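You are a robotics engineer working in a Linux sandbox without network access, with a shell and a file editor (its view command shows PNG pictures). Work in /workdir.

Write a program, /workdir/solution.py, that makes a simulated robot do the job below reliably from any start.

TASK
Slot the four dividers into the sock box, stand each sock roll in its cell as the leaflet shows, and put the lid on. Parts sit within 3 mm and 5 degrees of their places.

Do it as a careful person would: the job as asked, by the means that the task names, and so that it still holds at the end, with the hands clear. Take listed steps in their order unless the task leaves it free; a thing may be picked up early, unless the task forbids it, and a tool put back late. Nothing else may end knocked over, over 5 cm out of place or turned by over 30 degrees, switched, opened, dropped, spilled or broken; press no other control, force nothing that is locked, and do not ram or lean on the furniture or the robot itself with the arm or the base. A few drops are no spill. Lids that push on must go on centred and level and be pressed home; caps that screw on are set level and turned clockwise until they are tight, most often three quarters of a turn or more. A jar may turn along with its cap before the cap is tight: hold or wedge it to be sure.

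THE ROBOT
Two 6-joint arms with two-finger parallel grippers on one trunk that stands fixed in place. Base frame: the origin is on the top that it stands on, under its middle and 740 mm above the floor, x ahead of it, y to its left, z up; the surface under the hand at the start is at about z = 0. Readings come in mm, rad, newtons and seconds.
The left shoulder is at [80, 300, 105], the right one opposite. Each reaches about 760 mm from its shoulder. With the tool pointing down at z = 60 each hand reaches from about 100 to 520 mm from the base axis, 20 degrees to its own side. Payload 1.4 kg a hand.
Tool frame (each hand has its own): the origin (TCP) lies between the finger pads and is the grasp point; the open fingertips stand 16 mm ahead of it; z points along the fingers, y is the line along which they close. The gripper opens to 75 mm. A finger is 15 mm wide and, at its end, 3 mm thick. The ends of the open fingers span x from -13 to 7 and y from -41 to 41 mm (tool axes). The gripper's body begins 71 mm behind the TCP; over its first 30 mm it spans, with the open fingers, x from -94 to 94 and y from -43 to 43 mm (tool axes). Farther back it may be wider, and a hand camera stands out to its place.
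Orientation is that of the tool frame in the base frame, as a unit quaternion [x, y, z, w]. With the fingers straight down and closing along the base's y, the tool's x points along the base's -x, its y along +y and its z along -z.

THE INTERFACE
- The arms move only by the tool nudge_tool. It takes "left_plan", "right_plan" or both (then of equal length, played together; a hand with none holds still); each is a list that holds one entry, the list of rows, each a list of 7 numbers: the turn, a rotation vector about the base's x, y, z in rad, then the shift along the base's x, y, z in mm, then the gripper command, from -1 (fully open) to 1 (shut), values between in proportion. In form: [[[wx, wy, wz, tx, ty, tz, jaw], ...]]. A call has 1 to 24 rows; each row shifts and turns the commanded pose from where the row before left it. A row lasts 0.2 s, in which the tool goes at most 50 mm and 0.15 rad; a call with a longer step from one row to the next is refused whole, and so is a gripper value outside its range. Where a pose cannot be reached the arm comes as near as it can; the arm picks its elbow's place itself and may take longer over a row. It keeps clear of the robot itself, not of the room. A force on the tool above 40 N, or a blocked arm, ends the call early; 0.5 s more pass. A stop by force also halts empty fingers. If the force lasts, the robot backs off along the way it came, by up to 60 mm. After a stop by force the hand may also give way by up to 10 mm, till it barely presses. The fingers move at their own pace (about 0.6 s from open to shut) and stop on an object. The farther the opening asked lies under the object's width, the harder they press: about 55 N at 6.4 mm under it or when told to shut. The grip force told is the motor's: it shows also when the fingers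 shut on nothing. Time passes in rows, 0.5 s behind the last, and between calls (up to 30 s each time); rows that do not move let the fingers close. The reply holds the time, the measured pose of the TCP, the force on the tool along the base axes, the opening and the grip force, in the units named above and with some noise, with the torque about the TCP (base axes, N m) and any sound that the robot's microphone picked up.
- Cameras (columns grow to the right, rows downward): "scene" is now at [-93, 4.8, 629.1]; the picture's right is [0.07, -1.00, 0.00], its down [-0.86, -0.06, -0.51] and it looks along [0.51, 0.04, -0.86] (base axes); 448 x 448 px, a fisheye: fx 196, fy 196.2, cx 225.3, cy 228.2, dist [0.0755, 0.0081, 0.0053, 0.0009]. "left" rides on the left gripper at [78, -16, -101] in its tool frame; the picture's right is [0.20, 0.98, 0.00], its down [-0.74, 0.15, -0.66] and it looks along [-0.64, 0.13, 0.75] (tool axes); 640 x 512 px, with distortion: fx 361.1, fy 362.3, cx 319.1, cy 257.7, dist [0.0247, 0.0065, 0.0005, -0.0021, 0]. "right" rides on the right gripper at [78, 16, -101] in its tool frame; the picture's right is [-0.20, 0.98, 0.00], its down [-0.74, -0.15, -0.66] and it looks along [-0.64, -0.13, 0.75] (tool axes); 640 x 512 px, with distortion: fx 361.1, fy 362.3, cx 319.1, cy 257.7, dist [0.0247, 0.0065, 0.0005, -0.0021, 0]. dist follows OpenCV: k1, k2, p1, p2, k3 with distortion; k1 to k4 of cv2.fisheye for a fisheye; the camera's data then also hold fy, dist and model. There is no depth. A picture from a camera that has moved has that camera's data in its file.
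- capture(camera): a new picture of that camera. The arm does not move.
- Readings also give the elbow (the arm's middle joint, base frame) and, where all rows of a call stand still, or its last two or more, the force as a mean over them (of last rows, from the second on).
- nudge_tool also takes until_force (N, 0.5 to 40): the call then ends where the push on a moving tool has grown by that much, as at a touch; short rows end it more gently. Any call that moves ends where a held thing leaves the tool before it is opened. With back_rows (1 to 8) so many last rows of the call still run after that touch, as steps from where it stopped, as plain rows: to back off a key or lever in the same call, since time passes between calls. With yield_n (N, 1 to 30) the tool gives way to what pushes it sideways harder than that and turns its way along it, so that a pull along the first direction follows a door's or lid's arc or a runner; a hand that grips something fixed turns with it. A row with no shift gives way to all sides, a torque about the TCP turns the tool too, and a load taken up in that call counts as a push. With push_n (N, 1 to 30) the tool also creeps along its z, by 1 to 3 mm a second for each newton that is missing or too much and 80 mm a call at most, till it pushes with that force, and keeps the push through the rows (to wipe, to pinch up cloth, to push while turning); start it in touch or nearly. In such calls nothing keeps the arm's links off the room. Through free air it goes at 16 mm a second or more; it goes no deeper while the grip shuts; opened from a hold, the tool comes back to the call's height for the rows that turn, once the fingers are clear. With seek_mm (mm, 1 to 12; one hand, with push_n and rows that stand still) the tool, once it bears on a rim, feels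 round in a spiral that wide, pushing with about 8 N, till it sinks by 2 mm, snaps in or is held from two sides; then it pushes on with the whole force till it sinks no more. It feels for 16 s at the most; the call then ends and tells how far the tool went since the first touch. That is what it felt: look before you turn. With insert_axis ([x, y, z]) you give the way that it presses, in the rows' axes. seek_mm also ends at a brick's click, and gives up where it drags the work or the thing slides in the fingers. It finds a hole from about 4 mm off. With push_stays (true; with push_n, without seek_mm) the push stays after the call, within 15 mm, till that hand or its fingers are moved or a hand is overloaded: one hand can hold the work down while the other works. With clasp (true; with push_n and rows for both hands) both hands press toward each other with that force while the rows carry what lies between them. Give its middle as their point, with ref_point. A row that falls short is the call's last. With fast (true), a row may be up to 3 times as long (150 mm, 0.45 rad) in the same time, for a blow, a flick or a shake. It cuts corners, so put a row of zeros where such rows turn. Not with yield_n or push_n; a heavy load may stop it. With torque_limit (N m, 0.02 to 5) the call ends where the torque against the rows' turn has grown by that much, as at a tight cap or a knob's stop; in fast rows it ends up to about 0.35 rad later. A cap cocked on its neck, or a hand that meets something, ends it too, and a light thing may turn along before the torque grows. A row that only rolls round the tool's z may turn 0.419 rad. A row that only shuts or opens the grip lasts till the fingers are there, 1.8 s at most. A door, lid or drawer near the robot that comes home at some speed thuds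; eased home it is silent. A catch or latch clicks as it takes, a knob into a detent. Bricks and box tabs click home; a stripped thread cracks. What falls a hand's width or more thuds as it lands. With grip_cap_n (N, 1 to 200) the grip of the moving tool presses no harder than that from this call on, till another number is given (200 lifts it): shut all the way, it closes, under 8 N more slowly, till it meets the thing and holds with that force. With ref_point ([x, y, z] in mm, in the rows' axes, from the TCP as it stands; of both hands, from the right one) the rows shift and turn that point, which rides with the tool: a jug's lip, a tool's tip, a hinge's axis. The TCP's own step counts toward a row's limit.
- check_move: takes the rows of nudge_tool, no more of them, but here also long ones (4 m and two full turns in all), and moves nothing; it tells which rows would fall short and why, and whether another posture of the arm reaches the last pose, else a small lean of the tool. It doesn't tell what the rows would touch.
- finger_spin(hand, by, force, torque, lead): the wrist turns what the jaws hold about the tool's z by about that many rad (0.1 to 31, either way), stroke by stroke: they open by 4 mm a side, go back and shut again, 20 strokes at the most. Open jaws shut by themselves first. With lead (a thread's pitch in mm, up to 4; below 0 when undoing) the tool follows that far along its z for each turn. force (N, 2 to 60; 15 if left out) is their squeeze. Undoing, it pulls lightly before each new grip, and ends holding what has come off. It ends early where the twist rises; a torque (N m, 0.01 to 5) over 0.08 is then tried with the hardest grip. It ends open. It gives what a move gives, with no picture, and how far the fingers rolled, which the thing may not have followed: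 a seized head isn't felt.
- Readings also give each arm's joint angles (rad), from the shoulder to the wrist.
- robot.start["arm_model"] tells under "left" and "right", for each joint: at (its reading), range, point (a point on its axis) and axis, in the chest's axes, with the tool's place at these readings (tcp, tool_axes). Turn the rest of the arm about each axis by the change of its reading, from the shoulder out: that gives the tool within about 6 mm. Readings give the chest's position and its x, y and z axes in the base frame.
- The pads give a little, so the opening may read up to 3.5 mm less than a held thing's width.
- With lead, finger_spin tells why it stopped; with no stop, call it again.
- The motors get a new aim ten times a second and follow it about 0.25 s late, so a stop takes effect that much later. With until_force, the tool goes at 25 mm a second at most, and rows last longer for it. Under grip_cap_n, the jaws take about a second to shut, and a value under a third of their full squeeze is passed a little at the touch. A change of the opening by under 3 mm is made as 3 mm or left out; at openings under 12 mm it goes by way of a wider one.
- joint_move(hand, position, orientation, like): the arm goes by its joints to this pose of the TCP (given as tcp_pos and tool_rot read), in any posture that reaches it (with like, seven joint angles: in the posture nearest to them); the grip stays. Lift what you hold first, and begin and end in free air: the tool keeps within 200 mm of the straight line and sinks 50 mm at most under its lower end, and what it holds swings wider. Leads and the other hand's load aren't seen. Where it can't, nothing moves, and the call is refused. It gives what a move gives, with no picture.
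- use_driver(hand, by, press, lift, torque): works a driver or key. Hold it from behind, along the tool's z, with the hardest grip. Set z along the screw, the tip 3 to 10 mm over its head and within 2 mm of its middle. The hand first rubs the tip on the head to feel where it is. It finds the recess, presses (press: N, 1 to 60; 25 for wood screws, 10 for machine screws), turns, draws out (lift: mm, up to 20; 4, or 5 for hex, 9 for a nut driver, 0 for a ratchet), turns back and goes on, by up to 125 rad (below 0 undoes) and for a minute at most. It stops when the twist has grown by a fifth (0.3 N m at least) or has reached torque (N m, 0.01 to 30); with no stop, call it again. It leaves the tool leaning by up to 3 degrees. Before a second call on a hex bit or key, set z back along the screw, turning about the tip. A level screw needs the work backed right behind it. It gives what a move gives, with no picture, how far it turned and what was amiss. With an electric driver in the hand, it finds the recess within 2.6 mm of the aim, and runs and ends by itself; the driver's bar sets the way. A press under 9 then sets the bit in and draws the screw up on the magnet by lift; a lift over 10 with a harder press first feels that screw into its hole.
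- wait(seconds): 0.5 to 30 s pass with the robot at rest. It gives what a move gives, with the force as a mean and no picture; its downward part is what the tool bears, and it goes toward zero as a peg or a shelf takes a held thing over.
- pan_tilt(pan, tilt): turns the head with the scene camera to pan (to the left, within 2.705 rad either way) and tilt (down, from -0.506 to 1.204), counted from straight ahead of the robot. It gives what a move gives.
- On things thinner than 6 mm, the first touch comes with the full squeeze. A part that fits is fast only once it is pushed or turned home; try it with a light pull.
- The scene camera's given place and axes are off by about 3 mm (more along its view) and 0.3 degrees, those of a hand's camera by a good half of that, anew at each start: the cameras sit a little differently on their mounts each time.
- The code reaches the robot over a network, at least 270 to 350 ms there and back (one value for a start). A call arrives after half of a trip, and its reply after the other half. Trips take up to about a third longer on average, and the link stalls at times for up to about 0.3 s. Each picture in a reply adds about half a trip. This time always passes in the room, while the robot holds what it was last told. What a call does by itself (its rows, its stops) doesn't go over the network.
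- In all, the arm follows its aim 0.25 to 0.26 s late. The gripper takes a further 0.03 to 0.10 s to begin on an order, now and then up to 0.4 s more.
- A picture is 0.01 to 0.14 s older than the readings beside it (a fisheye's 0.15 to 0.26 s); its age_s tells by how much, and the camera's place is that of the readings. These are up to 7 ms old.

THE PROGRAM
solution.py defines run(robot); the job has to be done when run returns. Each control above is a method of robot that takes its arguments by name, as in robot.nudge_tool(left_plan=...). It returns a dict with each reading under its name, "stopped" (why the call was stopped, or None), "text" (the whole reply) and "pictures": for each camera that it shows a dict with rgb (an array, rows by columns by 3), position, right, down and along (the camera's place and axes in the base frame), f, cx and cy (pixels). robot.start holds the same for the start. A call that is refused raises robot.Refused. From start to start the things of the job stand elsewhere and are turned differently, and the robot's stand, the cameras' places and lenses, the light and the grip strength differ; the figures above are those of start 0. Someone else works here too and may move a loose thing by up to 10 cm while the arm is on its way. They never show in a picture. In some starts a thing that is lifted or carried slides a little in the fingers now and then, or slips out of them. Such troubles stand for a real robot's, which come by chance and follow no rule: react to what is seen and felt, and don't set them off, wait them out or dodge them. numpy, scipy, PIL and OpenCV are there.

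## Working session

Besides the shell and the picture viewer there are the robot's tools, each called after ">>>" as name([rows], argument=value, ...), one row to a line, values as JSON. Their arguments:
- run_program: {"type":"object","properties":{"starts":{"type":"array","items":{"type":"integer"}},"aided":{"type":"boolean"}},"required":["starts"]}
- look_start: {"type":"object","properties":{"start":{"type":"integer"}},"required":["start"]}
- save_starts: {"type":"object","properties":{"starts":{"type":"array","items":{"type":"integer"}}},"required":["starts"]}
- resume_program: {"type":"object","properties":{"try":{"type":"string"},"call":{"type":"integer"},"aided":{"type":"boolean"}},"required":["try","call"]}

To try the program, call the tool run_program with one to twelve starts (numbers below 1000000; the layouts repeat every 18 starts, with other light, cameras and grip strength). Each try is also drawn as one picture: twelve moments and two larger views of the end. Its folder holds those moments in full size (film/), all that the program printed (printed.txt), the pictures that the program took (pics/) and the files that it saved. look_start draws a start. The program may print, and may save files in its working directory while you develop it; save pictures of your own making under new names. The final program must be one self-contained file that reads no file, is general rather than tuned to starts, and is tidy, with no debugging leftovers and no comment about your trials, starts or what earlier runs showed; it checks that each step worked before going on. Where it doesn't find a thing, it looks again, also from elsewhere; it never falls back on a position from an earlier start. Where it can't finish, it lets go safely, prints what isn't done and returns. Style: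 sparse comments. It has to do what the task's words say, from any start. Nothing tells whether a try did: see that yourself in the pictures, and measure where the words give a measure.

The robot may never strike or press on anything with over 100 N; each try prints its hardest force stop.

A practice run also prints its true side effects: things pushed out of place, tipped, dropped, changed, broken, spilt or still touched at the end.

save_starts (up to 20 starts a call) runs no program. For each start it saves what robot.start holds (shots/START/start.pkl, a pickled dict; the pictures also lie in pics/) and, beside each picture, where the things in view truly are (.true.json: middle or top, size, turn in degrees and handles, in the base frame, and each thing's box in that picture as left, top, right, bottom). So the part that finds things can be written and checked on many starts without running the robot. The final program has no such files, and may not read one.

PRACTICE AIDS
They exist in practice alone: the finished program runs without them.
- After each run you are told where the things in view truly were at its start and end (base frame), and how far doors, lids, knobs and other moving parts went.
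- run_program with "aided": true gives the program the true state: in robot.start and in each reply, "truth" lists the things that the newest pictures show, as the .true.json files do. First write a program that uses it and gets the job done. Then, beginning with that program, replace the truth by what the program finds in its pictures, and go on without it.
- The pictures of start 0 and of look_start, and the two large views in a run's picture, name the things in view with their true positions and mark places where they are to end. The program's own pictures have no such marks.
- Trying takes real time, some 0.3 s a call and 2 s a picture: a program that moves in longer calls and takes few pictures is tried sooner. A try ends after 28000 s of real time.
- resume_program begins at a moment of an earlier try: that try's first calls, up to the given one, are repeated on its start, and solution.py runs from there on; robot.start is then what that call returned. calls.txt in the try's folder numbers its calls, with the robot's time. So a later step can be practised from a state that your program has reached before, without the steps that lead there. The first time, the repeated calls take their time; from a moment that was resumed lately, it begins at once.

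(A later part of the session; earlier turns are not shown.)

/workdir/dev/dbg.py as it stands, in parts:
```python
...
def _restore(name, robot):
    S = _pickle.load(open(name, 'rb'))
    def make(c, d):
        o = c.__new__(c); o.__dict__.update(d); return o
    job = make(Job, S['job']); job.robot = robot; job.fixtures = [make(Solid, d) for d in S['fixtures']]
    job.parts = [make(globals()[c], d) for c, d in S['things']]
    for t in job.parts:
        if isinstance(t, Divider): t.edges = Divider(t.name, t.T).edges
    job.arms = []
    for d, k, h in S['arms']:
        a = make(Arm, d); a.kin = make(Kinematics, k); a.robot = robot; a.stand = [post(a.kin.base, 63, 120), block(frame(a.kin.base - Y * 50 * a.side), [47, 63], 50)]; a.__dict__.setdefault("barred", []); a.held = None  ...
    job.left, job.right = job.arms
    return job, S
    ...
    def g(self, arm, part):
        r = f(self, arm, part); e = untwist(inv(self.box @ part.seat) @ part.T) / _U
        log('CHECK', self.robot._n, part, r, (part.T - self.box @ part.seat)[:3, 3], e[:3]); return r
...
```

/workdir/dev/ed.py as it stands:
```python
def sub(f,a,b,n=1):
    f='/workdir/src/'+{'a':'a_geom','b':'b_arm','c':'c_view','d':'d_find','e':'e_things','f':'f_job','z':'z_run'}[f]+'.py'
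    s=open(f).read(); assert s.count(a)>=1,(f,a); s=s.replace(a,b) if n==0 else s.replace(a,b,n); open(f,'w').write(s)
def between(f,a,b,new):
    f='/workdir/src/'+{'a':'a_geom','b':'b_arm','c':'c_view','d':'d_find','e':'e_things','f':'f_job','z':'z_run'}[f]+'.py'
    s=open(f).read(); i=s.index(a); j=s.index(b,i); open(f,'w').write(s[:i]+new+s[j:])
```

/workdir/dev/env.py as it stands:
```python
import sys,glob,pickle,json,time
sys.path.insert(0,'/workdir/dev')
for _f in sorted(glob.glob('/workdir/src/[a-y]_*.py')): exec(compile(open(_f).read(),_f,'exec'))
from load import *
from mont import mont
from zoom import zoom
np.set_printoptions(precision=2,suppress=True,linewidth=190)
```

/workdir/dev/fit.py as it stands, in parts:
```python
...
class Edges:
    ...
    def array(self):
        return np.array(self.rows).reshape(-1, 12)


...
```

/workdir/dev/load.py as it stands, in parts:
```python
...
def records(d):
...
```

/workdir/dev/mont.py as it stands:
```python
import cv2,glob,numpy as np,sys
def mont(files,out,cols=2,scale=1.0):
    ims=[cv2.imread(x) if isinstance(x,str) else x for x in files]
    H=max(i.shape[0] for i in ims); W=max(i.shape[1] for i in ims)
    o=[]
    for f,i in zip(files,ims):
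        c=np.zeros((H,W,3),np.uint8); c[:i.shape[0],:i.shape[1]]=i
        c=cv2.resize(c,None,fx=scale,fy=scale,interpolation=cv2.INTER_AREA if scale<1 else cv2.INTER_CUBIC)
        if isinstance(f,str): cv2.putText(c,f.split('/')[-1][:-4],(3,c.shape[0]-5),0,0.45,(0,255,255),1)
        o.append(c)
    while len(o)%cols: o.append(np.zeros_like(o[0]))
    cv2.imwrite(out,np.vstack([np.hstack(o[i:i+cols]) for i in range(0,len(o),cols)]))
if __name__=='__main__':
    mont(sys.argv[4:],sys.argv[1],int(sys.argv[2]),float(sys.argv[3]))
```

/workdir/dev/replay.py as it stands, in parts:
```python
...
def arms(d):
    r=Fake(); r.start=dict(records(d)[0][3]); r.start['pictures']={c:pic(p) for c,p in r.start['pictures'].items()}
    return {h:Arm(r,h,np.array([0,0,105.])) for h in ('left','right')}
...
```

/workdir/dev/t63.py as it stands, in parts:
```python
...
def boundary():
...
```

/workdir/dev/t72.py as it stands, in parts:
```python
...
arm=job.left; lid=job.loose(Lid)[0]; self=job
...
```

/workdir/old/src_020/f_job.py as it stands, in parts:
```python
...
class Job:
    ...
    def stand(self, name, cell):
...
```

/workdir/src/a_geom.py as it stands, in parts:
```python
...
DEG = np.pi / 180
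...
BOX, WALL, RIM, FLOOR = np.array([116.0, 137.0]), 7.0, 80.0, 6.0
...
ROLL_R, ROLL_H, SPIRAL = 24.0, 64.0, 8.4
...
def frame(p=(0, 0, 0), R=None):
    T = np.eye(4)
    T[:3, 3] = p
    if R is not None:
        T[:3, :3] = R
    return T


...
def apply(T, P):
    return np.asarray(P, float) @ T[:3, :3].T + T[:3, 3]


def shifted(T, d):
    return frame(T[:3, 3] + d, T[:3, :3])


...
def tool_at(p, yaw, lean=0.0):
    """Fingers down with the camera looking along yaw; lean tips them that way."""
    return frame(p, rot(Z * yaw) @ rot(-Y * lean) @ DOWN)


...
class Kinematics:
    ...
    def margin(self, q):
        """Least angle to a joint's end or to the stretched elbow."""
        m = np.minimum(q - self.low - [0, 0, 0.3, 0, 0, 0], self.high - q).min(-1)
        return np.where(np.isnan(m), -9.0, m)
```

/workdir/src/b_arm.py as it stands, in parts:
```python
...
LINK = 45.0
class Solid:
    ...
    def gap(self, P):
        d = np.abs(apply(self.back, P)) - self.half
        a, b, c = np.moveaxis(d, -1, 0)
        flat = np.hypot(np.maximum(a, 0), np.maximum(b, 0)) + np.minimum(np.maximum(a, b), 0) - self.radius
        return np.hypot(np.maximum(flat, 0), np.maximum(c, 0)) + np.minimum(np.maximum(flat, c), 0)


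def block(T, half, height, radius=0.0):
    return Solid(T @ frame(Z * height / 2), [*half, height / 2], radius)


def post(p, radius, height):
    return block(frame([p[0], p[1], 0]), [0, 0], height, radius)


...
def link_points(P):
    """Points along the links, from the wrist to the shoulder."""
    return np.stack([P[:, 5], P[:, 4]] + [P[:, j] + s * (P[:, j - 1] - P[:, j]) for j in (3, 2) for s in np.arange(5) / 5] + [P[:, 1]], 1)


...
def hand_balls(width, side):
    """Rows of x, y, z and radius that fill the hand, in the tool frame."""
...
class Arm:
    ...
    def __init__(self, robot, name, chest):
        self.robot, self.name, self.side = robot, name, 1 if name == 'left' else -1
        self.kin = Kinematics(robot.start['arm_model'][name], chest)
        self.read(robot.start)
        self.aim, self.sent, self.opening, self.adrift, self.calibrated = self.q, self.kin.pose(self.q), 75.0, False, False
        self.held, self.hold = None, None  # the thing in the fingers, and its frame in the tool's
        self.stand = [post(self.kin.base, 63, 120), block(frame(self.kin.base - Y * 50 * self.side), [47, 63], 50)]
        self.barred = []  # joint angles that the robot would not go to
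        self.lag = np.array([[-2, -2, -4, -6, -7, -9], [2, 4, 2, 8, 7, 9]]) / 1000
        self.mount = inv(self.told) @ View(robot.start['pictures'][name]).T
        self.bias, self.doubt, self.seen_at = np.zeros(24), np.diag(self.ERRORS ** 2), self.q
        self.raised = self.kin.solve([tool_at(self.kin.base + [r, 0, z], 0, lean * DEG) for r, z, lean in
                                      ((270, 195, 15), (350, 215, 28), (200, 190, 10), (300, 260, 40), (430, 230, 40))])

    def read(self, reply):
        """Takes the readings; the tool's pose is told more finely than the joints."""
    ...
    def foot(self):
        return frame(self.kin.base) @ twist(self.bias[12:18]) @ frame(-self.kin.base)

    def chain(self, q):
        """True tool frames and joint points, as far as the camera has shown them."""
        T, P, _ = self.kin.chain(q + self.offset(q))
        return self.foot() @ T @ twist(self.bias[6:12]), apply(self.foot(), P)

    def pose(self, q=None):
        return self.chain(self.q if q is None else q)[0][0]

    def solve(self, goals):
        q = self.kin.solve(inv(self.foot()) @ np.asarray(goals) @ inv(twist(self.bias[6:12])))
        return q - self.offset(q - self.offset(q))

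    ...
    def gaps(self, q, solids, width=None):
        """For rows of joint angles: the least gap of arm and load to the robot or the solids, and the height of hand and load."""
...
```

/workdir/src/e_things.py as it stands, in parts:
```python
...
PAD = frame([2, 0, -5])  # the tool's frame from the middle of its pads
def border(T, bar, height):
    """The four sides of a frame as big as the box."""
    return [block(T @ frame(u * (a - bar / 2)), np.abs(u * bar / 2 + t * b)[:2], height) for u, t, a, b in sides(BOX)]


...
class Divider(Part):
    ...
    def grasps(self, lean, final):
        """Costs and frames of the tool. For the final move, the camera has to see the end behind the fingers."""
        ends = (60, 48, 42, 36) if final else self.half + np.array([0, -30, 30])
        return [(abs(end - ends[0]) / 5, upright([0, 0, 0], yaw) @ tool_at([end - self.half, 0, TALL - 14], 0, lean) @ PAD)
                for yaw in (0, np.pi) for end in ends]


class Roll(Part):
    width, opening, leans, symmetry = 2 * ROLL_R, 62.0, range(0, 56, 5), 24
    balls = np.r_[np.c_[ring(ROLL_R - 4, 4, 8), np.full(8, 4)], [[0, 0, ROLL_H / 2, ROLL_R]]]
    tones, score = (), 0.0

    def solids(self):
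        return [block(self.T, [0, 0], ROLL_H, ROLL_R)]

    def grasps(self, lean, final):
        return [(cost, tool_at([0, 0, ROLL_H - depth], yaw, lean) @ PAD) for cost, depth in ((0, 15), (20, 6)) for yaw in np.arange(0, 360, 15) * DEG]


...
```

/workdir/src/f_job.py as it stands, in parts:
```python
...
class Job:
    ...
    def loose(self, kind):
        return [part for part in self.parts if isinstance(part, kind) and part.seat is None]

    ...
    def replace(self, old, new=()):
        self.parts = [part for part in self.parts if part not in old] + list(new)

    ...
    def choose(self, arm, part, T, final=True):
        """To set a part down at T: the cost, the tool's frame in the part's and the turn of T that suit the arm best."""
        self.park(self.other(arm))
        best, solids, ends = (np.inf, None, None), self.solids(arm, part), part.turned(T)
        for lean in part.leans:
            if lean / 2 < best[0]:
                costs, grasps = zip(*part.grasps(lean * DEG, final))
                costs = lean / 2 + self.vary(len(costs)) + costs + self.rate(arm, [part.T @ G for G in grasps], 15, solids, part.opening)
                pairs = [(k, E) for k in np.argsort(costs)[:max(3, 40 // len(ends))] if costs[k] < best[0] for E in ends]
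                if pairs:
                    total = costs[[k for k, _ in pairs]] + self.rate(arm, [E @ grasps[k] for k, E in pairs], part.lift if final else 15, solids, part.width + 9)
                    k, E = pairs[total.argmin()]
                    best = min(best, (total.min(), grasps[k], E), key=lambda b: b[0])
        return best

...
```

```bash
cd /workdir && cat > dev/t79.py <<'E'
exec(open('/workdir/dev/off.py').read())
def parts_gaps(arm,q,solids,width):
    balls=hand_balls(width,arm.side)
    def parts(T,P): return np.einsum('nij,kj->nki', T[:, :3, :3], balls[:, :3]) + T[:, None, :3, 3], link_points(P)
    hand,links=parts(*arm.kin.chain(q)[:2])
    own=(np.linalg.norm(hand[:, :, None] - links[:, None, -6:], axis=3).min(2) - LINK - 7-balls[:,3])[0]
    out={'own':(own.min(),own.argmin())}
    for k,s in enumerate(arm.stand): g=(s.gap(hand)-balls[:,3])[0]; out['stand%d'%k]=(g.min(),g.argmin())
    hand,links=parts(*arm.chain(q))
    gs=[((s.gap(hand)-balls[:,3]).min(),k) for k,s in enumerate(solids)]; out['solid']=min(gs)
    return ' '.join('%s %.1f(%d)'%(k,*v) for k,v in out.items())
for f,name,hand in (('runs/036_start78/dbg/trouble_363.pkl_','blue',0),('runs/036_start83/dbg/trouble_531.pkl_','red',1)):
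    job,S=_restore(f,None); arm=job.arms[hand]; roll=[r for r in job.loose(Roll) if r.name==name][0]
    solids=job.solids(arm,roll); res=[]
    print(roll.T[:3,3],arm.foot()[:3,3], arm.bias[:6]/DEG)
    for lean in range(0,30,5):
        for c,G in roll.grasps(lean*DEG,False):
            T=roll.T@G; q=arm.solve([T]); m=min(arm.kin.margin(q)[0],arm.kin.margin(arm.solve([shifted(T,Z*15)]))[0])
            if m>0.0: res.append((arm.gaps(q,solids,62.)[0,0],m,lean,np.arctan2(-T[0,1],T[1,1])/DEG,T[2,3],q))
    for r in sorted(res,key=lambda r:-r[0])[:10]: print('gap %.1f margin %.2f lean %d yaw %.0f z %.0f'%r[:5],r[5][0],parts_gaps(arm,r[5],solids,62.))
print(hand_balls(62,1)[[0,9,13,14,30,41,42,43,44,45,46,47]])
E
python3 dev/t79.py
```

```text
[164.3  324.43   0.  ] [14.1   5.29 -2.97] [0.27 0.13 0.51 1.54 1.14 0.97]
gap 0.4 margin 0.27 lean 0 yaw 45 z 63 [-0.38 -0.54  2.46  1.2   1.56  0.39] own 0.4(46) stand0 11.6(13) stand1 34.4(0) solid 4.2(22)
gap -0.6 margin 0.28 lean 5 yaw 45 z 63 [-0.33 -0.64  2.49  1.19  1.6   0.44] own -0.6(10) stand0 5.9(13) stand1 34.8(0) solid 6.9(22)
gap -1.5 margin 0.32 lean 5 yaw 45 z 54 [-0.33 -0.64  2.52  1.15  1.6   0.44] own -1.5(13) stand0 5.0(13) stand1 33.6(2) solid -1.0(22)
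gap -4.2 margin 0.31 lean 0 yaw 45 z 54 [-0.38 -0.54  2.49  1.16  1.56  0.39] own -0.9(46) stand0 11.1(13) stand1 34.2(2) solid -4.2(22)
gap -4.7 margin 0.29 lean 10 yaw 45 z 63 [-0.26 -0.73  2.51  1.19  1.65  0.5 ] own -4.7(10) stand0 0.1(13) stand1 34.5(2) solid 8.4(22)
gap -7.0 margin 0.33 lean 10 yaw 45 z 54 [-0.26 -0.73  2.55  1.15  1.65  0.5 ] own -7.0(13) stand0 -1.1(13) stand1 32.8(2) solid 2.0(22)
gap -7.6 margin 0.26 lean 0 yaw 60 z 63 [-0.45 -0.57  2.47  1.22  1.56  0.58] own -7.6(10) stand0 0.7(13) stand1 26.6(0) solid 4.1(22)
gap -7.7 margin 0.29 lean 0 yaw 60 z 54 [-0.45 -0.56  2.5   1.18  1.56  0.58] own -7.7(13) stand0 -0.4(13) stand1 26.0(2) solid -4.3(22)
gap -9.9 margin 0.30 lean 15 yaw 45 z 62 [-0.18 -0.82  2.54  1.19  1.71  0.58] own -9.9(13) stand0 -5.6(13) stand1 33.6(2) solid 9.7(22)
gap -11.5 margin 0.26 lean 5 yaw 60 z 63 [-0.38 -0.65  2.49  1.21  1.62  0.65] own -11.5(10) stand0 -4.1(13) stand1 26.9(0) solid 5.5(22)
[ 125.99 -217.47    0.  ] [ 6.27  5.21 -3.2 ] [ 0.03  0.09  0.27  1.19  1.36 -4.4 ]
gap -0.9 margin 0.31 lean 0 yaw 15 z 54 [ 0.69 -0.53  2.49  1.17  1.53  0.5 ] own -0.9(28) stand0 6.7(28) stand1 2.8(0) solid 63.1(32)
gap -0.9 margin 0.27 lean 0 yaw 15 z 63 [ 0.69 -0.54  2.46  1.2   1.53  0.5 ] own -0.9(25) stand0 7.3(28) stand1 3.1(0) solid 67.7(32)
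gap -5.2 margin 0.32 lean 15 yaw 30 z 62 [ 0.87 -0.83  2.54  1.16  1.62  0.42] own -5.2(39) stand0 0.1(28) stand1 0.1(0) solid 69.2(32)
gap -5.2 margin 0.28 lean 5 yaw 15 z 63 [ 0.74 -0.63  2.48  1.19  1.57  0.55] own -5.2(25) stand0 1.6(28) stand1 3.4(0) solid 67.5(32)
gap -5.4 margin 0.28 lean 0 yaw 30 z 63 [ 0.76 -0.52  2.45  1.19  1.53  0.32] own -5.4(46) stand0 17.9(25) stand1 -0.1(0) solid 65.2(32)
gap -5.9 margin 0.31 lean 10 yaw 30 z 63 [ 0.83 -0.72  2.51  1.17  1.58  0.38] own -5.9(46) stand0 6.2(28) stand1 -0.0(0) solid 68.0(32)
gap -6.1 margin 0.35 lean 10 yaw 30 z 54 [ 0.83 -0.72  2.55  1.13  1.58  0.38] own -6.1(46) stand0 0.3(46) stand1 -1.4(0) solid 63.2(32)
gap -6.2 margin 0.30 lean 5 yaw 30 z 63 [ 0.79 -0.62  2.48  1.18  1.56  0.34] own -6.2(46) stand0 12.1(28) stand1 -0.1(0) solid 66.7(32)
gap -6.5 margin 0.32 lean 5 yaw 15 z 54 [ 0.74 -0.63  2.52  1.16  1.57  0.56] own -6.5(28) stand0 0.8(28) stand1 3.2(0) solid 62.9(32)
gap -6.8 margin 0.32 lean 0 yaw 30 z 54 [ 0.76 -0.52  2.48  1.16  1.53  0.32] own -6.8(46) stand0 14.5(46) stand1 -2.2(0) solid 60.5(32)
[[   6.5   32.5   14.5    1.5]
 [ -30.    38.   -28.     7. ]
 [  -4.    45.   -62.    14. ]
 [ -48.    45.   -62.    14. ]
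 [ -78.   -30.   -86.    17. ]
 [   0.    30.   -86.    17. ]
 [ -90.   -40.   -76.     6. ]
 [ -90.   -40.   -96.     6. ]
 [ -90.    40.   -76.     6. ]
 [ -90.    40.   -96.     6. ]
 [  78.   -16.  -101.    22. ]
 [  45.   -10.  -112.    16. ]]
```

```bash
cd /workdir && ls -t dev | head -30 | tr '\n' ' '; grep -l check_move dev/*.py; cat $(ls -t $(grep -l check_move dev/p*.py) | head -1)
```

```text
t79.py opt.txt t78.py t75.py t77.py t76.py t74.py t73.py t72.py t71.py t70.py t68.py p6.py t67.py dbg.py t66.py t65.py t64.py t63.py p5.py t62.py t61.py t60.py fake.py r1.py t57.py t56.py t55.py t54.py t53.py dev/p5.py
dev/r_probe.py
def run(robot):
    import pickle, re
    job = Job(robot); rng = np.random.default_rng(1); out = []
    for a in job.arms: job.park(a)
    for arm, count in ((job.left, 900), (job.right, 200)):
        kin = arm.kin
        arm.opening = 62.0
        arm.travel(np.r_[1.0 * arm.side if arm is job.left else 1.4, arm.raised[4][1:]], job.solids(arm))
        T0 = arm.told
        def gap(q):
            T, P, _ = kin.chain(q); balls = hand_balls(62, arm.side)
            hand = np.einsum('nij,kj->nki', T[:, :3, :3], balls[:, :3]) + T[:, None, :3, 3]; links = link_points(P)
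            own = (np.linalg.norm(hand[:, :, None] - links[:, None, -5:], axis=3).min(2) - LINK - balls[:, 3]).min(1)
            g = [own] + [(s.gap(hand) - balls[:, 3]).min(1) for s in arm.stand + job.other(arm).stand] + [np.minimum((s.gap(hand) - balls[:, 3]).min(1), s.gap(links).min(1) - LINK) for s in MAST]
            return np.min(g, 0)
        done = 0
        while done < count:
            mode = rng.choice(4, p=[0.5, 0.15, 0.25, 0.1] if arm is job.left else [0.7, 0.3, 0, 0])
            c = [np.array([-40, 0, 0]), np.zeros(3), kin.base, job.other(arm).kin.base + [0, 50 * arm.side, 0]][mode]
            ang = rng.uniform(0, 2 * np.pi); d = np.array([np.cos(ang), np.sin(ang), 0])
            z = rng.uniform(30, 260) if mode == 0 else rng.uniform(25, 130) if mode == 2 else rng.uniform(25, 90)
            R = tool_at([0, 0, 0], rng.uniform(-np.pi, np.pi), rng.uniform(0, 50) * DEG)[:3, :3]
            if mode in (1, 3) and rng.random() < 0.5: z = 20; c = c + d * rng.uniform(0, 90); d = Z
            Ts = np.array([frame(c + Z * z + d * r, R) for r in np.arange(260, 0, -3.0)])
            q = kin.solve(Ts); g = gap(np.nan_to_num(q)); ok = kin.margin(q) > 0.08
            k = np.argmax((g < 45) & ok)
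            if k == 0 or k + 19 > len(q) or not ok[k:k + 19].all() or g[k] < 38 or g[k + 18] > 15: continue
            vias = None
            for up in (0, 60, 120):
                for mid in ([], [np.r_[q[k][0], arm.raised[2][1:5], q[k][5]]], [np.r_[q[k][0], arm.raised[0][1:5], q[k][5]]]):
                    top = kin.solve([shifted(Ts[k], Z * up)])[0]
                    if kin.margin(top) < 0.05: continue
                    way = [arm.q] + mid + ([top] if up else []) + [q[k]]
                    P = [kin.pose(w) for w in way]
                    line = [frame(a[:3, 3] + s * (b - a)[:3, 3], rot(s * rotvec(b[:3, :3] @ a[:3, :3].T)) @ a[:3, :3]) for a, b in zip(P, P[1:]) for s in np.linspace(0, 1, 12)]
                    qq = kin.solve(line)
                    if vias is None and kin.margin(qq).min() > 0.02 and gap(qq).min() > 34 and np.abs(np.diff(qq, axis=0)).max() < 0.8: vias = P[1:]
            if vias is None: continue
            rows, at = [], T0
            for T in vias + list(Ts[k + 1:k + 19]):
                rows.append([*rotvec(T[:3, :3] @ at[:3, :3].T).tolist(), *(T - at)[:3, 3].tolist(), 1 - 62 / 37.5]); at = T
            try: text = robot.check_move(**{arm.name + '_plan': [rows]})['text']
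            except robot.Refused as e: text = 'REFUSED ' + str(e)
            out.append((arm.name, mode, len(vias), q[k:k + 19], text)); done += 1
            if done < 4: print(len(vias), text[:900])
        job.park(arm)
    pickle.dump(out, open('probe.pkl', 'wb'))
```

```bash
cd /workdir && cat dev/t65.py; ls runs/031* runs/032* | head -30; head -c 1500 runs/031*/printed.txt
```

```text
s=open('/workdir/dev/t64.py').read()
s=s.replace("g5 lk'","g5 lk cx cz chx chy chz cr'").replace("0,0,0,0,0,0,45.]); sd=np.array([","0,0,0,0,0,0,45.,0,105,20,20,20,10]); sd=np.array([").replace("5,5,5,5,5,10.])","5,5,5,5,5,10.,10,10,10,10,10,10])")
s=s.replace("out={'mast'","out={'chest':Solid(frame([d['cx'],0,d['cz']]),[d['chx'],d['chy'],d['chz']],d['cr']).gap(hand)-r,'mast'").replace("p0=np.array([-83,0,.32,17,15,8","p0=np.array([-70,0,.32,5,5,12").replace("L[:,None,-5:]","L[:,None,-6:]").replace("dict(zip(names,s.x.round(2)))","dict(zip(names,s.x.round(2).tolist()))").replace("[:30]","[:16]")
exec(s)
runs/031_start16:
pics

runs/032_start0:
calls.txt
film
film.png
pics
printed.txt
probe.pkl
solution.pyhead: cannot open 'runs/031*/printed.txt' for reading: No such file or directory
```

```bash
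cd /workdir && cat dev/t64.py; head -c 1200 runs/032*/printed.txt
```

```text
exec(open('/workdir/dev/t63.py').read().replace("__name__=='__main__'","0"))
from scipy.optimize import least_squares
B=boundary(); arms=[job.left if b[0]=='left' else job.right for b in B]
TP=[a.kin.chain(b[2]) for a,b in zip(arms,B)]
T=np.array([t[0][0] for t in TP]); L=np.array([link_points(t[1])[0] for t in TP]); free=np.array([b[3]=='free' for b in B]); side=np.array([a.side for a in arms])
balls=np.array([hand_balls(62,s) for s in side]); b0=balls[0]
hand=np.einsum('nij,nkj->nki',T[:,:3,:3],balls[...,:3])+T[:,None,:3,3]
group=np.where(b0[:,2]>0,0,np.where(b0[:,2]>-30,1,np.where(b0[:,2]>-65,2,np.where(b0[:,0]>40,5,np.where(b0[:,0]<-85,4,3)))))
names='mx my tilt hx hy mr fx fhx fhy fh dr dh pr ph own g0 g1 g2 g3 g4 g5 lk'.split()
p0=np.array([-83,0,.32,17,15,8,0,40,40,74,55,42,60,130,45,0,0,0,0,0,0,45.]); sd=np.array([10,5,.05,10,10,10,10,10,10,15,10,10,10,20,10,1,5,5,5,5,5,10.])
def G(p):
    d=dict(zip(names,p)); r=b0[:,3]+p[15:21][group]
    mast=Solid(frame([d['mx'],d['my'],305],rot(-Y*d['tilt'])),[d['hx'],d['hy'],285],d['mr'])
    out={'mast':np.c_[mast.gap(hand)-r,mast.gap(L)-d['lk']],'foot':block(frame(X*d['fx']),[d['fhx'],d['fhy']],d['fh']).gap(hand)-r,'disc':post([0,0],d['dr'],d['dh']).gap(hand)-r,
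      'post':np.minimum(*[post([60,s*300],d['pr'],d['ph']).gap(hand) for s in(1,-1)])-r,'plate':np.minimum(job.left.stand[1].gap(hand),job.right.stand[1].gap(hand))-r,
      'own':np.linalg.norm(hand[:,:,None]-L[:,None,-5:],axis=3).min(2)-d['own']-r}
    return out
def res(p):
    g=np.min([v.min(1) for v in G(p).values()],0)
    return np.r_[np.where(free,np.minimum(g,0),g)/3,(p-p0)/sd]
s=least_squares(res,p0,loss='soft_l1',x_scale=sd); print(dict(zip(names,s.x.round(2))))
g=G(s.x); K=list(g); M=np.array([g[k].min(1) for k in K]); w=M.argmin(0); m=M.min(0)
for i,k in enumerate(K):
    a=m[(w==i)&~free]; f=m[(w==i)&free]
    if len(a): print(k,len(a),np.percentile(a,[0,10,50,90,100]).round(),'free',len(f),np.percentile(f,[0,10]).round() if len(f) else '')
for n in np.argsort(-m*~free)[:30]:
    k=K[w[n]]; i=g[k][n].argmin()
    sol={'mast':np.array([-83+ (305-T[n][2,3]-60)*.33,0,T[n][2,3]+60])}
    print(k,side[n],'%.0f'%m[n],'ball',balls[n][i][:3] if i<len(b0) else 'link','at',hand[n][i].round() if i<len(b0) else '','tcp',T[n][:3,3].round(),B[n][2].round(1))
2 left hand would fall short: row 10, 11, 12, 13, 14, 15, 16, 17, 18, 19, 20 (row 10: the arm would meet the robot's body; short by 4.0 mm and 0.0 rad; no clear posture reaches the last pose from here)
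1 every row is in reach
1 left hand would fall short: row 18, 19 (row 18: the arm would meet the robot's body; short by 4.0 mm and 0.0 rad; no clear posture reaches the last pose from here; it does with the tool turned by [0.157, 0.175, 0.122] rad about the base axes)
1 right hand would fall short: row 13, 14, 15, 16, 17, 18, 19 (row 13: the arm would meet the robot's body; short by 4.0 mm and 0.0 rad; no clear posture reaches the last pose from here; it does with the tool turned by [0.401, 0.244, -0.244] rad about the base axes)
1 right hand would fall short: row 17, 18, 19 (row 17: the arm would meet the robot's body; short by 5.0 mm and 0.0 rad; no clear posture reaches the last pose from here; it does with the tool turned by [0.244, 0.454, 0.07] rad about the base axes)
1 right hand would fall short: row 16, 17, 18, 19 (row 16: the arm would meet the robot's body; short by 4.0 mm and 0.0 rad; no clear posture reaches the last pose from here; it does with the tool turned by [0.105
```

```bash
cd /workdir && cat > dev/t80.py <<'E'
exec(open('/workdir/dev/t63.py').read().replace("__name__=='__main__'","0"))
B=boundary(); rows=[]
for b in B:
    arm=job.left if b[0]=='left' else job.right
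    if b[1]!=2: continue
    T,P,_=arm.kin.chain(b[2]); balls=hand_balls(62,arm.side); hand=apply(T[0],balls[:,:3]); L=link_points(P)[0]
    d=np.linalg.norm(hand[:,None]-L[None,-6:],axis=2); own=d.min(1)-LINK-7-balls[:,3]
    st=arm.stand[0].gap(hand)-balls[:,3]; pl=arm.stand[1].gap(hand)-balls[:,3]
    rows.append((b[3]=='free',own.min(),own.argmin(),d[own.argmin()].argmin(),st.min(),st.argmin(),pl.min(),T[0][2,3],np.arccos(-T[0][2,2])/DEG))
R=np.array(rows); print(len(R))
m=R[:,[1,4,6]]; w=m.argmin(1)
for k,n in enumerate(('own','post','plate')):
    s=(w==k)&(R[:,0]==0); print(n,s.sum(),np.percentile(m[s,k],[0,10,25,50,75,90,100]).round(),'free',np.sort(m[(w==k)&(R[:,0]==1),k])[:5].round())
s=(w==0)&(R[:,0]==0)
for i in np.unique(R[s,2]): t=s&(R[:,2]==i); print(int(i),hand_balls(62,1)[int(i)],np.sort(R[t,1]).round().astype(int).tolist(),R[t,3].astype(int).tolist())
E
python3 dev/t80.py
```

```text
324
own 164 [-11.  -8.  -7.  -5.  -4.  -1.  19.] free [-15. -11. -11. -10. -10.]
post 8 [-11.  -9.  -7.  -5.  -1.   7.  22.] free [-10.  -3.  -3.  -2.  -1.]
plate 4 [-8. -7. -6. -3. -1.  0.  1.] free [-8. -5. -4. -3. -1.]
2 [ 5.5 33.5  2.   2.5] [-6, -6, -5, -4] [5, 5, 5, 5]
4 [  4.   34.8 -12.    3.8] [-8, -7, -5] [5, 5, 5]
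7 [  1.  38. -26.   7.] [-6, -5, -5, -5] [5, 5, 5, 5]
10 [ -2.  43. -45.  12.] [-9, -8, -7, -7, -7, -7, -6, -6, -6, -6, -6, -6, -5, -5, -5, -5, -4, -4] [5, 5, 5, 5, 5, 5, 5, 5, 5, 5, 5, 5, 5, 5, 5, 5, 5, 5]
11 [-22.  43. -45.  12.] [-10, -8, -6, -6] [5, 5, 5, 5]
12 [-42.  43. -48.  12.] [-10, -8, -6, -4] [5, 5, 5, 5]
13 [ -4.  45. -62.  14.] [-8, -8, -8, -7, -7, -7, -7, -7, -7, -7, -7, -7, -7, -6, -6, -6, -6, -6, -6, -5, -5, -5, -5, -5, -5, -5, -5, -4, -4, -4, -3, -3, -3, -3, -1, 7, 15] [5, 5, 5, 5, 5, 5, 5, 5, 5, 5, 5, 5, 5, 5, 5, 5, 5, 5, 5, 5, 5, 5, 5, 5, 5, 5, 5, 5, 5, 5, 5, 5, 5, 5, 5, 5, 5]
14 [-48.  45. -62.  14.] [-4, 2] [5, 5]
17 [  5.5 -33.5   2.    2.5] [-6] [5]
19 [  4.  -34.8 -12.    3.8] [-5, -4] [5, 5]
22 [  1. -38. -26.   7.] [-8, -6, -5, -4] [5, 5, 5, 5]
25 [ -2. -43. -45.  12.] [-10, -9, -9, -7, -6, -5, -5] [5, 5, 5, 5, 5, 5, 5]
26 [-22. -43. -45.  12.] [-8] [5]
27 [-42. -43. -48.  12.] [-11] [5]
28 [ -4. -45. -62.  14.] [-9, -7, -7, -6, -6, -6, -5, -5, -5, -5, -4, -2] [5, 5, 5, 5, 5, 5, 5, 5, 5, 5, 5, 5]
29 [-48. -45. -62.  14.] [-7, -6, -3] [5, 5, 5]
39 [  0. -30. -86.  17.] [0] [5]
41 [  0.  30. -86.  17.] [-11, -4, -2] [5, 5, 5]
46 [  78.  -16. -101.   22.] [-11, -11, -10, -9, -8, -8, -8, -8, -8, -7, -7, -7, -6, -6, -6, -6, -6, -6, -5, -5, -5, -5, -5, -4, -4, -4, -4, -4, -4, -4, -4, -3, -3, -3, -3, -3, -3, -2, -2, -2, -2, -1, -1, -1, -1, -1, -1, 0, 0, 0, 2, 4, 19] [5, 5, 5, 5, 4, 5, 5, 5, 5, 5, 5, 5, 5, 5, 5, 5, 5, 5, 5, 5, 5, 5, 5, 5, 5, 5, 5, 5, 5, 5, 5, 5, 5, 5, 5, 5, 5, 5, 5, 5, 5, 5, 5, 5, 5, 5, 5, 5, 5, 5, 5, 5, 5]
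```

```bash
cd /workdir && cat > dev/t81.py <<'E'
exec(open('/workdir/dev/t79.py').read().split('for f,name')[0])
for f,name,hand,y0 in (('runs/036_start78/dbg/trouble_363.pkl_','blue',0,45),('runs/036_start83/dbg/trouble_531.pkl_','red',1,15)):
    job,S=_restore(f,None); arm=job.arms[hand]; roll=[r for r in job.loose(Roll) if r.name==name][0]
    solids=job.solids(arm,roll)
    for lean in (-10,-5,0,5):
        for depth in (15,6):
            row=[]
            for yaw in y0+np.arange(-15,16,5):
                T=roll.T@tool_at([0,0,64-depth],yaw*DEG,lean*DEG)@PAD; q=arm.solve([T])
                row.append(arm.gaps(q,solids,62.)[0,0])
            print(name,lean,depth,np.round(row,1),'%.2f'%arm.kin.margin(q)[0])
E
python3 dev/t81.py
```

```text
blue -10 15 [-18.  -12.7  -8.3  -8.7  -8.9  -8.6  -7.9] 0.34
blue -10 6 [-15.3 -10.1  -4.8  -1.4  -1.4  -1.4  -1.4] 0.30
blue -5 15 [-20.3 -14.2  -8.   -7.   -7.2  -7.1  -6.6] 0.35
blue -5 6 [-18.1 -12.2  -6.1   0.2   1.4   0.2  -3.6] 0.31
blue 0 15 [-21.7 -14.8  -7.9  -4.2  -4.5  -4.5  -7.7] 0.36
blue 0 6 [-20.2 -13.4  -6.5   0.4  -0.1  -3.9  -7.6] 0.32
blue 5 15 [-22.1 -14.5  -6.8  -1.5  -5.4  -9.3 -12.9] 0.36
blue 5 6 [-21.3 -13.7  -6.   -0.6  -4.3  -8.  -11.5] 0.32
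red -10 15 [-2.4  0.9  4.3  2.   0.5 -1.1 -4. ] 0.34
red -10 6 [-2.7  0.6  4.   2.4  1.1  0.2 -1.6] 0.30
red -5 15 [-6.3 -3.2  0.1  2.4  0.8 -0.8 -5.8] 0.36
red -5 6 [-6.5 -3.4 -0.1  2.7  1.3  0.2 -3.9] 0.32
red 0 15 [-11.2  -7.9  -4.5  -0.9   1.2  -0.4  -6.8] 0.38
red 0 6 [-10.4  -7.4  -4.3  -0.9   1.5   0.3  -5.4] 0.34
red 5 15 [-16.1 -13.2 -10.   -6.5  -2.9  -0.1  -6.9] 0.39
red 5 6 [-14.1 -11.4  -8.4  -5.2  -1.7   0.5  -6.2] 0.36
```

```bash
cd /workdir && cat > /tmp/e.py <<'E'
exec(open('/workdir/dev/ed.py').read())
sub('b',".min(2) - LINK - 7",".min(2) - LINK - 3")
sub('b',"[post(self.kin.base, 63, 120), block(frame(self.kin.base - Y * 50 * self.side), [47, 63], 50)]","[post(self.kin.base, 61, 120), block(frame(self.kin.base - Y * 50 * self.side), [45, 61], 48)]")
sub('e',"2 * ROLL_R, 62.0, range(0, 56, 5), 24","2 * ROLL_R, 62.0, [*range(0, 56, 5), -5, -10], 24")
sub('f',"            if lean / 2 < best[0]:","            if abs(lean) / 2 < best[0]:")
sub('f',"costs = lean / 2 + self.vary","costs = abs(lean) / 2 + self.vary")
E
python3 /tmp/e.py; sed -i 's/post(a.kin.base, 63, 120), block(frame(a.kin.base - Y \* 50 \* a.side), \[47, 63\], 50)/post(a.kin.base, 61, 120), block(frame(a.kin.base - Y * 50 * a.side), [45, 61], 48)/' dev/dbg.py; grep -n "CHECK\|TROUBLE" runs/036_start75/log.txt | cut -c1-230 | sed -n 14,60p
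```

```text
240:CHECKPOINT call 317 step 6 cpu 23
253:CHECK 345 white roll False [1.3 1.  0. ] [0. 0. 0.]
263:CHECK 366 white roll True [0.5 0.4 0. ] [0. 0. 0.]
264:CHECKPOINT call 366 step 7 cpu 25
278:CHECK 390 blue roll True [-0.5 -0.2  0. ] [0. 0. 0.]
279:CHECKPOINT call 390 step 8 cpu 27
291:CHECK 421 green roll False [2.2 3.4 0. ] [0. 0. 0.]
301:CHECK 451 green roll False [1.3 2.5 0. ] [0. 0. 0.]
312:CHECK 483 green roll False [2.7 1.7 0. ] [0. 0. 0.]
321:CHECK 516 green roll False [3.8 3.7 0. ] [0. 0. 0.]
330:CHECK 549 green roll False [6.3 3.5 0. ] [0. 0. 0.]
340:CHECK 583 green roll False [8.  4.5 0. ] [0. 0. 0.]
348:CHECK 615 green roll False [1.8 2.2 0. ] [0. 0. 0.]
352:TROUBLE 632 Trouble('the green roll does not go into its place') attempt:1541/assemble:1518
358:CHECK 657 green roll False [-1.8 -1.9  0. ] [0. 0. 0.]
361:TROUBLE 668 Trouble('left arm stopped: stopped in row 5 (left hand): the force on the tool passed its limit at 40 N (the readings are from after the stop); the commanded pose is now the measured one') attempt:1541/assemble:151
363:CHECK 679 green roll False [-1.4 -1.9  0. ] [0. 0. 0.]
366:TROUBLE 688 Trouble('left arm stopped: stopped in row 2 (left hand): the force on the tool passed its limit at 42 N (the readings are from after the stop); the commanded pose is now the measured one') attempt:1541/assemble:151
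368:CHECK 699 green roll False [-1.3 -2.1  0. ] [0. 0. 0.]
371:TROUBLE 707 Trouble('left arm stopped: stopped in row 2 (left hand): the force on the tool passed its limit at 44 N (the readings are from after the stop); the commanded pose is now the measured one') attempt:1541/assemble:151
373:CHECK 718 green roll False [-1.5 -2.   0. ] [0. 0. 0.]
376:TROUBLE 731 Trouble('left arm stopped: stopped in row 3 (left hand): the force on the tool passed its limit at 41 N (the readings are from after the stop); the commanded pose is now the measured one') attempt:1541/assemble:151
378:CHECK 742 green roll False [-1.4 -2.1  0. ] [0. 0. 0.]
381:TROUBLE 754 Trouble('left arm stopped: stopped in row 4 (left hand): the force on the tool passed its limit at 40 N (the readings are from after the stop); the commanded pose is now the measured one') attempt:1541/assemble:151
382:CHECKPOINT call 754 step 9 cpu 39
396:CHECK 786 teal roll False [1.5 2.2 0. ] [0. 0. 0.]
406:CHECK 816 teal roll False [1.  1.8 0. ] [0. 0. 0.]
414:CHECK 843 teal roll False [2.7 0.  0. ] [0. 0. 0.]
424:CHECK 870 teal roll True [0.2 0.7 0. ] [0. 0. 0.]
425:CHECKPOINT call 870 step 10 cpu 42
466:CHECK 933 red roll True [ 0.5 -0.2  0. ] [0. 0. 0.]
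467:CHECKPOINT call 933 step 11 cpu 51
481:CHECK 965 yellow roll True [0.1 0.1 0. ] [0. 0. 0.]
482:CHECKPOINT call 965 step 12 cpu 52
495:CHECK 995 pink roll True [ 0.4 -0.2  0. ] [0. 0. 0.]
496:CHECKPOINT call 995 step 13 cpu 54
498:CHECK 997 black roll True [0.9 0.6 0. ] [0. 0. 0.]
499:CHECKPOINT call 997 step 14 cpu 54
501:CHECK 999 grey roll True [-0.7 -1.3  0. ] [0. 0. 0.]
502:CHECKPOINT call 999 step 15 cpu 54
504:CHECK 1001 white roll True [0.5 0.4 0. ] [0. 0. 0.]
505:CHECKPOINT call 1001 step 16 cpu 55
507:CHECK 1003 blue roll True [-0.3  0.1  0. ] [0. 0. 0.]
508:CHECKPOINT call 1003 step 17 cpu 55
510:CHECK 1005 green roll False [-1.4 -2.2  0. ] [0. 0. 0.]
519:CHECK 1033 green roll False [-2.4  0.1  0. ] [0. 0. 0.]
529:CHECK 1065 green roll True [-0.5 -1.2  0. ] [0. 0. 0.]
```

```bash
cd /workdir && sed -n 279,366p runs/036_start75/log.txt | grep -v "glide" | cut -c1-200; cat dev/t34.py
```

```text
CHECKPOINT call 390 step 8 cpu 27
     choose left green roll [ 474. -188.    0.] cost 70 [-3.5  3.5 51.1] (yaw -45 lean 45) (yaw 45 lean 45) t 0.5
392 left  take:1217                      box -- hits   0 share 0.00 strain  0.0 moved [ 0.2 -0.1  0.4] tcp [ 451.6 -165.1  114.1] w 75.0 rolls 5
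     settle take:1219/grasp:1227 calls 2 from [-0.1  0.4  0.1  4.1  0.4  0.2] to [-0.1 -0.1  0.2 -0.1  0.1 -1.4] F [  9.9 -12.7   2.7]
     settle take:1219/grasp:1229 calls 2 from [0.  0.2 0.1 0.1 0.4 1.3] to [ 0.1 -0.1 -0.  -0.1 -0.4  0.1] F [  8.6 -10.6   0.8]
405 left  carry:1277                     box ok hits  94 share 0.90 strain  1.3 moved [-0.1 -0.7 -0.2] tcp [326.2 181.6 146.9] w 46.5 rolls 4
     sink carry:1280 left 2.8 F [ 0.5  7.2 21.7]
     settle carry:1281 calls 8 from [-0.3 -1.9  0.4 -3.4 -2.   1.1] to [ 0.2 -1.2 -0.9 -1.9 -0.4  1.9] F [-0.8 11.1 20.2]
421 left  stands:1417                    box ok hits 182 share 0.99 strain  0.4 moved [-0.1  0.5  0. ] tcp [292.9 196.6 168.5] w 74.4 rolls 4
CHECK 421 green roll False [2.2 3.4 0. ] [0. 0. 0.]
     settle grasp:1227 calls 2 from [-1.   0.2  0.9 -0.2  4.  -1. ] to [-0.   0.1 -0.1  0.4 -0.5 -1. ] F [-0.8 -1.6 -2.9]
     settle grasp:1229 calls 5 from [ 0.  -0.1 -0.  -2.4  1.1 -1.6] to [ 0.2 -0.1  0.4 -0.2  0.2 -0.4] F [-1.8  5.6 -1.2]
     sink carry:1280 left -0.3 F [0.8 0.8 5. ]
     settle carry:1281 calls 7 from [-0.1  0.7 -0.3 -0.1 -0.8 -2. ] to [-0.2  0.3 -0.2 -0.2 -0.  -0.1] F [-1.9 10.6  1. ]
451 left  stands:1417                    box ok hits 184 share 0.99 strain  0.5 moved [ 0.   0.1 -0.2] tcp [292.5 195.6 170. ] w 74.7 rolls 4
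CHECK 451 green roll False [1.3 2.5 0. ] [0. 0. 0.]
     settle grasp:1227 calls 2 from [-1.1 -0.4  0.9 -1.4  6.1 -0.1] to [ 0.   0.5 -0.  -0.5 -0.3 -0.5] F [0.8 2.3 1.7]
     settle grasp:1229 calls 5 from [-0.7 -2.1  0.7 -1.1  2.3  4.3] to [-0.3 -1.6  0.1 -2.7  0.7  2.8] F [ 1.5 14.4 28.8]
     sink carry:1280 left -2.0 F [ 5.8 13.4 26.3]
     settle carry:1281 calls 8 from [-0.1  0.1  0.2  0.1 -0.  -2.2] to [ 0.1  0.6  0.   2.5  0.4 -0.6] F [ 3.5 11.  20. ]
483 left  stands:1417                    box ok hits 181 share 0.94 strain  0.5 moved [-0.1 -0.1  0. ] tcp [289.9 195.  167.1] w 75.0 rolls 4
CHECK 483 green roll False [2.7 1.7 0. ] [0. 0. 0.]
     settle grasp:1227 calls 5 from [-0.6 -0.4 -0.1 -5.9  2.9 -0.7] to [ 0.6 -0.4 -0.7 -2.4 -1.6 -1.4] F [-0.3  0.1  1. ]
     settle grasp:1229 calls 5 from [ 0.   0.1 -0.7  1.3 -1.6  4. ] to [ 0.1 -1.1 -1.1 -1.9 -1.5  1.5] F [-0.1 15.8 30.9]
     sink carry:1280 left 4.8 F [ 6.8 13.4 21.2]
     settle carry:1281 calls 8 from [-0.6  1.   1.1  0.7  0.3 -2.8] to [ 0.   1.4  0.4  2.7 -0.4 -0.3] F [ 3.8 11.6  4.9]
516 left  stands:1417                    box ok hits 182 share 0.99 strain  0.7 moved [ 0.2  0.3 -0. ] tcp [297.7 190.3 167.5] w 74.7 rolls 4
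CHECK 516 green roll False [3.8 3.7 0. ] [0. 0. 0.]
     settle grasp:1227 calls 5 from [-1.2 -1.1  0.1 -4.8  4.9  0.4] to [ 0.2  0.6  0.1  1.  -1.2 -0.1] F [ 3.4 -4.   1. ]
     settle grasp:1229 calls 5 from [-0.1 -1.7  0.2 -2.9  1.1  3.2] to [-0.4 -1.2 -0.6 -2.9  1.2  2.2] F [ 2.6 11.5 31. ]
     sink carry:1280 left 4.1 F [ 7.2 12.2 20.4]
     settle carry:1281 calls 8 from [-0.   0.8  1.3  1.4  0.1 -3.5] to [-0.1  1.2  0.6  3.3  1.2 -1.8] F [ 6.8  7.  13.5]
549 left  stands:1417                    box ok hits 192 share 0.97 strain  0.6 moved [-0.1 -0.2  0.1] tcp [288.7 193.1 167. ] w 74.7 rolls 4
CHECK 549 green roll False [6.3 3.5 0. ] [0. 0. 0.]
     settle grasp:1227 calls 5 from [-1.3 -1.5 -0.5 -6.4  5.5 -0.1] to [ 0.3  0.6  0.2  2.9  0.5 -0.3] F [ 1.8 -2.5  0.4]
     settle grasp:1229 calls 5 from [-0.6 -2.5 -0.1 -6.   1.5  4. ] to [-0.3 -2.3 -0.5 -5.9  0.3  2.2] F [-0.5  7.9 27.7]
     sink carry:1280 left 2.8 F [ 9.2 13.6 22.4]
     settle carry:1281 calls 8 from [-0.6  1.   1.4  1.9  2.9 -4. ] to [-0.2  1.5  0.8  4.2  1.8 -1.8] F [4.9 6.7 8.6]
583 left  stands:1417                    box ok hits 195 share 0.92 strain  3.2 moved [-0.2 -0.6 -0. ] tcp [284.3 192.5 168.8] w 75.0 rolls 4
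CHECK 583 green roll False [8.  4.5 0. ] [0. 0. 0.]
     settle grasp:1227 calls 5 from [-1.3 -2.3 -1.2 -8.5  4.3  0.3] to [ 0.5  0.5 -2.2  1.3 -4.9 -0.7] F [ 3.2 -4.5  1.2]
     settle grasp:1229 calls 5 from [-0.4 -3.2  0.3 -7.1  1.9  3.8] to [-0.7 -2.4 -0.5 -5.6  3.3  2.7] F [-2.   5.7 25.8]
     sink carry:1280 left 4.7 F [ 9.   9.  18.2]
     settle carry:1281 calls 8 from [-0.1  1.9  1.7  3.4  2.6 -5.5] to [-0.5  0.5 -0.6  1.4  1.6 -1.7] F [ 2.9 -6.1  1. ]
615 left  stands:1417                    box ok hits 168 share 0.89 strain 33.8 moved [1.3 2.  0.3] tcp [289.5 194.9 170.1] w 75.0 rolls 4
CHECK 615 green roll False [1.8 2.2 0. ] [0. 0. 0.]
     settle grasp:1227 calls 5 from [-0.8 -1.4 -0.2 -4.9  3.1  1.6] to [-0.7  0.4  1.3  1.3  3.8 -0.5] F [ 2.1 -4.6  1.1]
     settle grasp:1229 calls 5 from [ 0.3 -2.3  0.  -2.6 -1.1  4.4] to [ 0.2 -0.7  0.  -2.5 -1.3  0.8] F [-0.1 -3.9  0.8]
TROUBLE 632 Trouble('the green roll does not go into its place') attempt:1541/assemble:1518
642 left  carry:1277                     box ok hits  81 share 0.77 strain  1.3 moved [-1.  -0.7 -0. ] tcp [324.7 180.1 144.3] w 46.2 rolls 4
     sink carry:1280 left 2.7 F [ 3.5  8.9 25.8]
     settle carry:1281 calls 8 from [-0.1 -2.1  0.1 -4.3 -0.5  1.9] to [-0.2 -1.4 -0.3 -2.6  1.   2.4] F [-2.4  9.3 27.5]
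657 left  stands:1417                    box ok hits 167 share 0.93 strain 15.8 moved [ 2.1  1.8 -0.8] tcp [290.3 188.4 166.9] w 75.0 rolls 4
CHECK 657 green roll False [-1.8 -1.9  0. ] [0. 0. 0.]
     settle grasp:1227 calls 5 from [-0.4 -0.3  0.1 -4.1  3.5 -2.7] to [ 0.1 -0.5  0.8 -0.5  0.3 -0.1] F [-1.2  0.3 -1.5]
TROUBLE 668 Trouble('left arm stopped: stopped in row 5 (left hand): the force on the tool passed its limit at 40 N (the readings are from after the stop); the commanded pose is now the measured one')
679 left  stands:1417                    box ok hits 242 share 0.88 strain 23.7 moved [ 0.4  0.6 -0.4] tcp [261.  225.9 139.3] w 75.0 rolls 4
CHECK 679 green roll False [-1.4 -1.9  0. ] [0. 0. 0.]
     settle grasp:1227 calls 1 from [-0.7  0.1  0.6 -1.8  3.4 -2.2] to [-0.1 -0.2 -0.4  0.  -0.8  1.2] F [-2.   2.8 -2.1]
TROUBLE 688 Trouble('left arm stopped: stopped in row 2 (left hand): the force on the tool passed its limit at 42 N (the readings are from after the stop); the commanded pose is now the measured one')
exec(open('/workdir/dev/env.py').read())
d=sys.argv[1]; lo,hi=int(sys.argv[2]),int(sys.argv[3]); key=sys.argv[4]
for n,name,kw,r in records(d):
    if lo<=n<=hi and 'truth' in r:
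        print(n,name[:5],'tcp',np.round(r.get('left_tcp_pos',[0]),0),'w',r.get('left_width'),'F',r.get('left_wrist_force'),[(t['centre'],t['yaw'],t['tilt'],t['foot_top_z']) for t in r['truth'] if key in t['name']])
```

```bash
cd /workdir && cat > dev/t82.py <<'E'
exec(open('/workdir/dev/off.py').read())
d='runs/036_start75'
R={n:r for n,name,kw,r in records(d)}
for look,calls in ((405,(408,409,410,413,417)),(451,(462,463)),(642,(645,650))):
  job,S=_restore(d+'/dbg/%d.pkl'%look,None); arm=job.left
  for n in calls:
    if 'left_tcp_pos' not in R[n]: continue
    arm.read(R[n]); balls=hand_balls(arm.width,1); T=arm.pose(); P=apply(T,balls[:,:3])
    roll=[p for p in job.parts if p.name=='green'][0]
    out=[]
    for nm,s in [('wall%d'%k,s) for k,s in enumerate(border(job.box,WALL,RIM))]+[(str(p),p.solids()[0]) for p in job.parts if p is not roll and p.seat is not None]:
        g=s.gap(P)-balls[:,3]; out.append((g.min(),nm,balls[g.argmin()].round().tolist()))
    print(n,'F',arm.force,'tq',R[n]['left_wrist_torque'],'z %.1f'%T[2,3],['%.1f %s %s'%o for o in sorted(out)[:3]])
    F=T[:3,:3].T@arm.force; M=T[:3,:3].T@np.array(R[n]['left_wrist_torque'])*1000
    print('      tool F',F,'line point',np.cross(F,M)/(F@F))
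E
python3 dev/t82.py; python3 dev/mont.py /tmp/m.png 2 1 runs/036_start75/dbg/405.jpg runs/036_start75/dbg/421.jpg
```

```text
408 F [ 0.5  7.2 21.7] tq [-2.79, 1.84, -0.52] z 60.8 ['2.2 wall1 [78.0, -16.0, -101.0, 22.0]', '3.6 wall3 [78.0, -16.0, -101.0, 22.0]', '5.2 long divider [6.0, 26.0, 2.0, 2.0]']
      tool F [-18.88   4.54 -12.09] line point [  75.04  -22.13 -125.51]
409 F [ 4.   2.3 12.2] tq [-1.61, 1.19, -0.38] z 63.7 ['2.5 wall1 [78.0, -16.0, -101.0, 22.0]', '3.8 wall3 [78.0, -16.0, -101.0, 22.0]', '6.4 long divider [6.0, 26.0, 2.0, 2.0]']
      tool F [-11.64  -1.19  -5.76] line point [  66.5   -10.65 -132.18]
410 F [ 3.3  5.7 18.8] tq [-2.51, 1.78, -0.41] z 63.0 ['2.0 wall1 [78.0, -16.0, -101.0, 22.0]', '3.5 wall3 [78.0, -16.0, -101.0, 22.0]', '5.9 long divider [6.0, 26.0, 2.0, 2.0]']
      tool F [-17.59   1.62  -9.21] line point [  70.24  -17.64 -137.2 ]
413 F [ 1.4  8.9 21.7] tq [-2.85, 1.81, -0.57] z 61.7 ['2.4 wall1 [78.0, -16.0, -101.0, 22.0]', '3.4 wall3 [78.0, -16.0, -101.0, 22.0]', '6.3 long divider [6.0, 26.0, 2.0, 2.0]']
      tool F [-20.24   5.4  -10.64] line point [  62.57  -21.36 -129.86]
417 F [-1.1  7.2 13.1] tq [-1.82, 1.16, -0.32] z 64.3 ['2.9 wall1 [78.0, -16.0, -101.0, 22.0]', '3.5 wall3 [78.0, -16.0, -101.0, 22.0]', '8.1 long divider [6.0, 26.0, 2.0, 2.0]']
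      tool F [-12.12   6.01  -6.45] line point [  57.98  -21.46 -128.9 ]
462 F [ 1.2 12.6 27.2] tq [-3.64, 2.48, -0.73] z 58.0 ['2.5 wall3 [78.0, -16.0, -101.0, 22.0]', '4.7 long divider [6.0, 31.0, 2.0, 2.0]', '5.5 wall1 [78.0, -16.0, -101.0, 22.0]']
      tool F [-25.85   7.63 -13.18] line point [  63.02  -17.15 -133.49]
463 F [ 1.5 14.4 28.8] tq [-4.0, 2.55, -0.74] z 57.4 ['3.2 wall3 [78.0, -16.0, -101.0, 22.0]', '4.3 long divider [6.0, 31.0, 2.0, 2.0]', '4.8 wall1 [78.0, -16.0, -101.0, 22.0]']
      tool F [-27.98   8.95 -13.27] line point [  57.6   -20.82 -135.46]
645 F [ 3.7  9.6 23.6] tq [-3.01, 2.3, -0.61] z 60.0 ['-0.6 wall3 [78.0, -16.0, -101.0, 22.0]', '1.4 wall1 [78.0, -16.0, -101.0, 22.0]', '5.3 long divider [6.0, 26.0, 2.0, 2.0]']
      tool F [-22.89   4.37 -10.95] line point [  62.63   -9.77 -134.78]
650 F [ 0.4 11.9 29.3] tq [-3.77, 2.46, -0.76] z 58.1 ['0.1 wall1 [78.0, -16.0, -101.0, 22.0]', '0.7 wall3 [78.0, -16.0, -101.0, 22.0]', '4.3 long divider [6.0, 26.0, 2.0, 2.0]']
      tool F [-26.25   8.7  -15.35] line point [  66.8   -20.93 -126.12]
```

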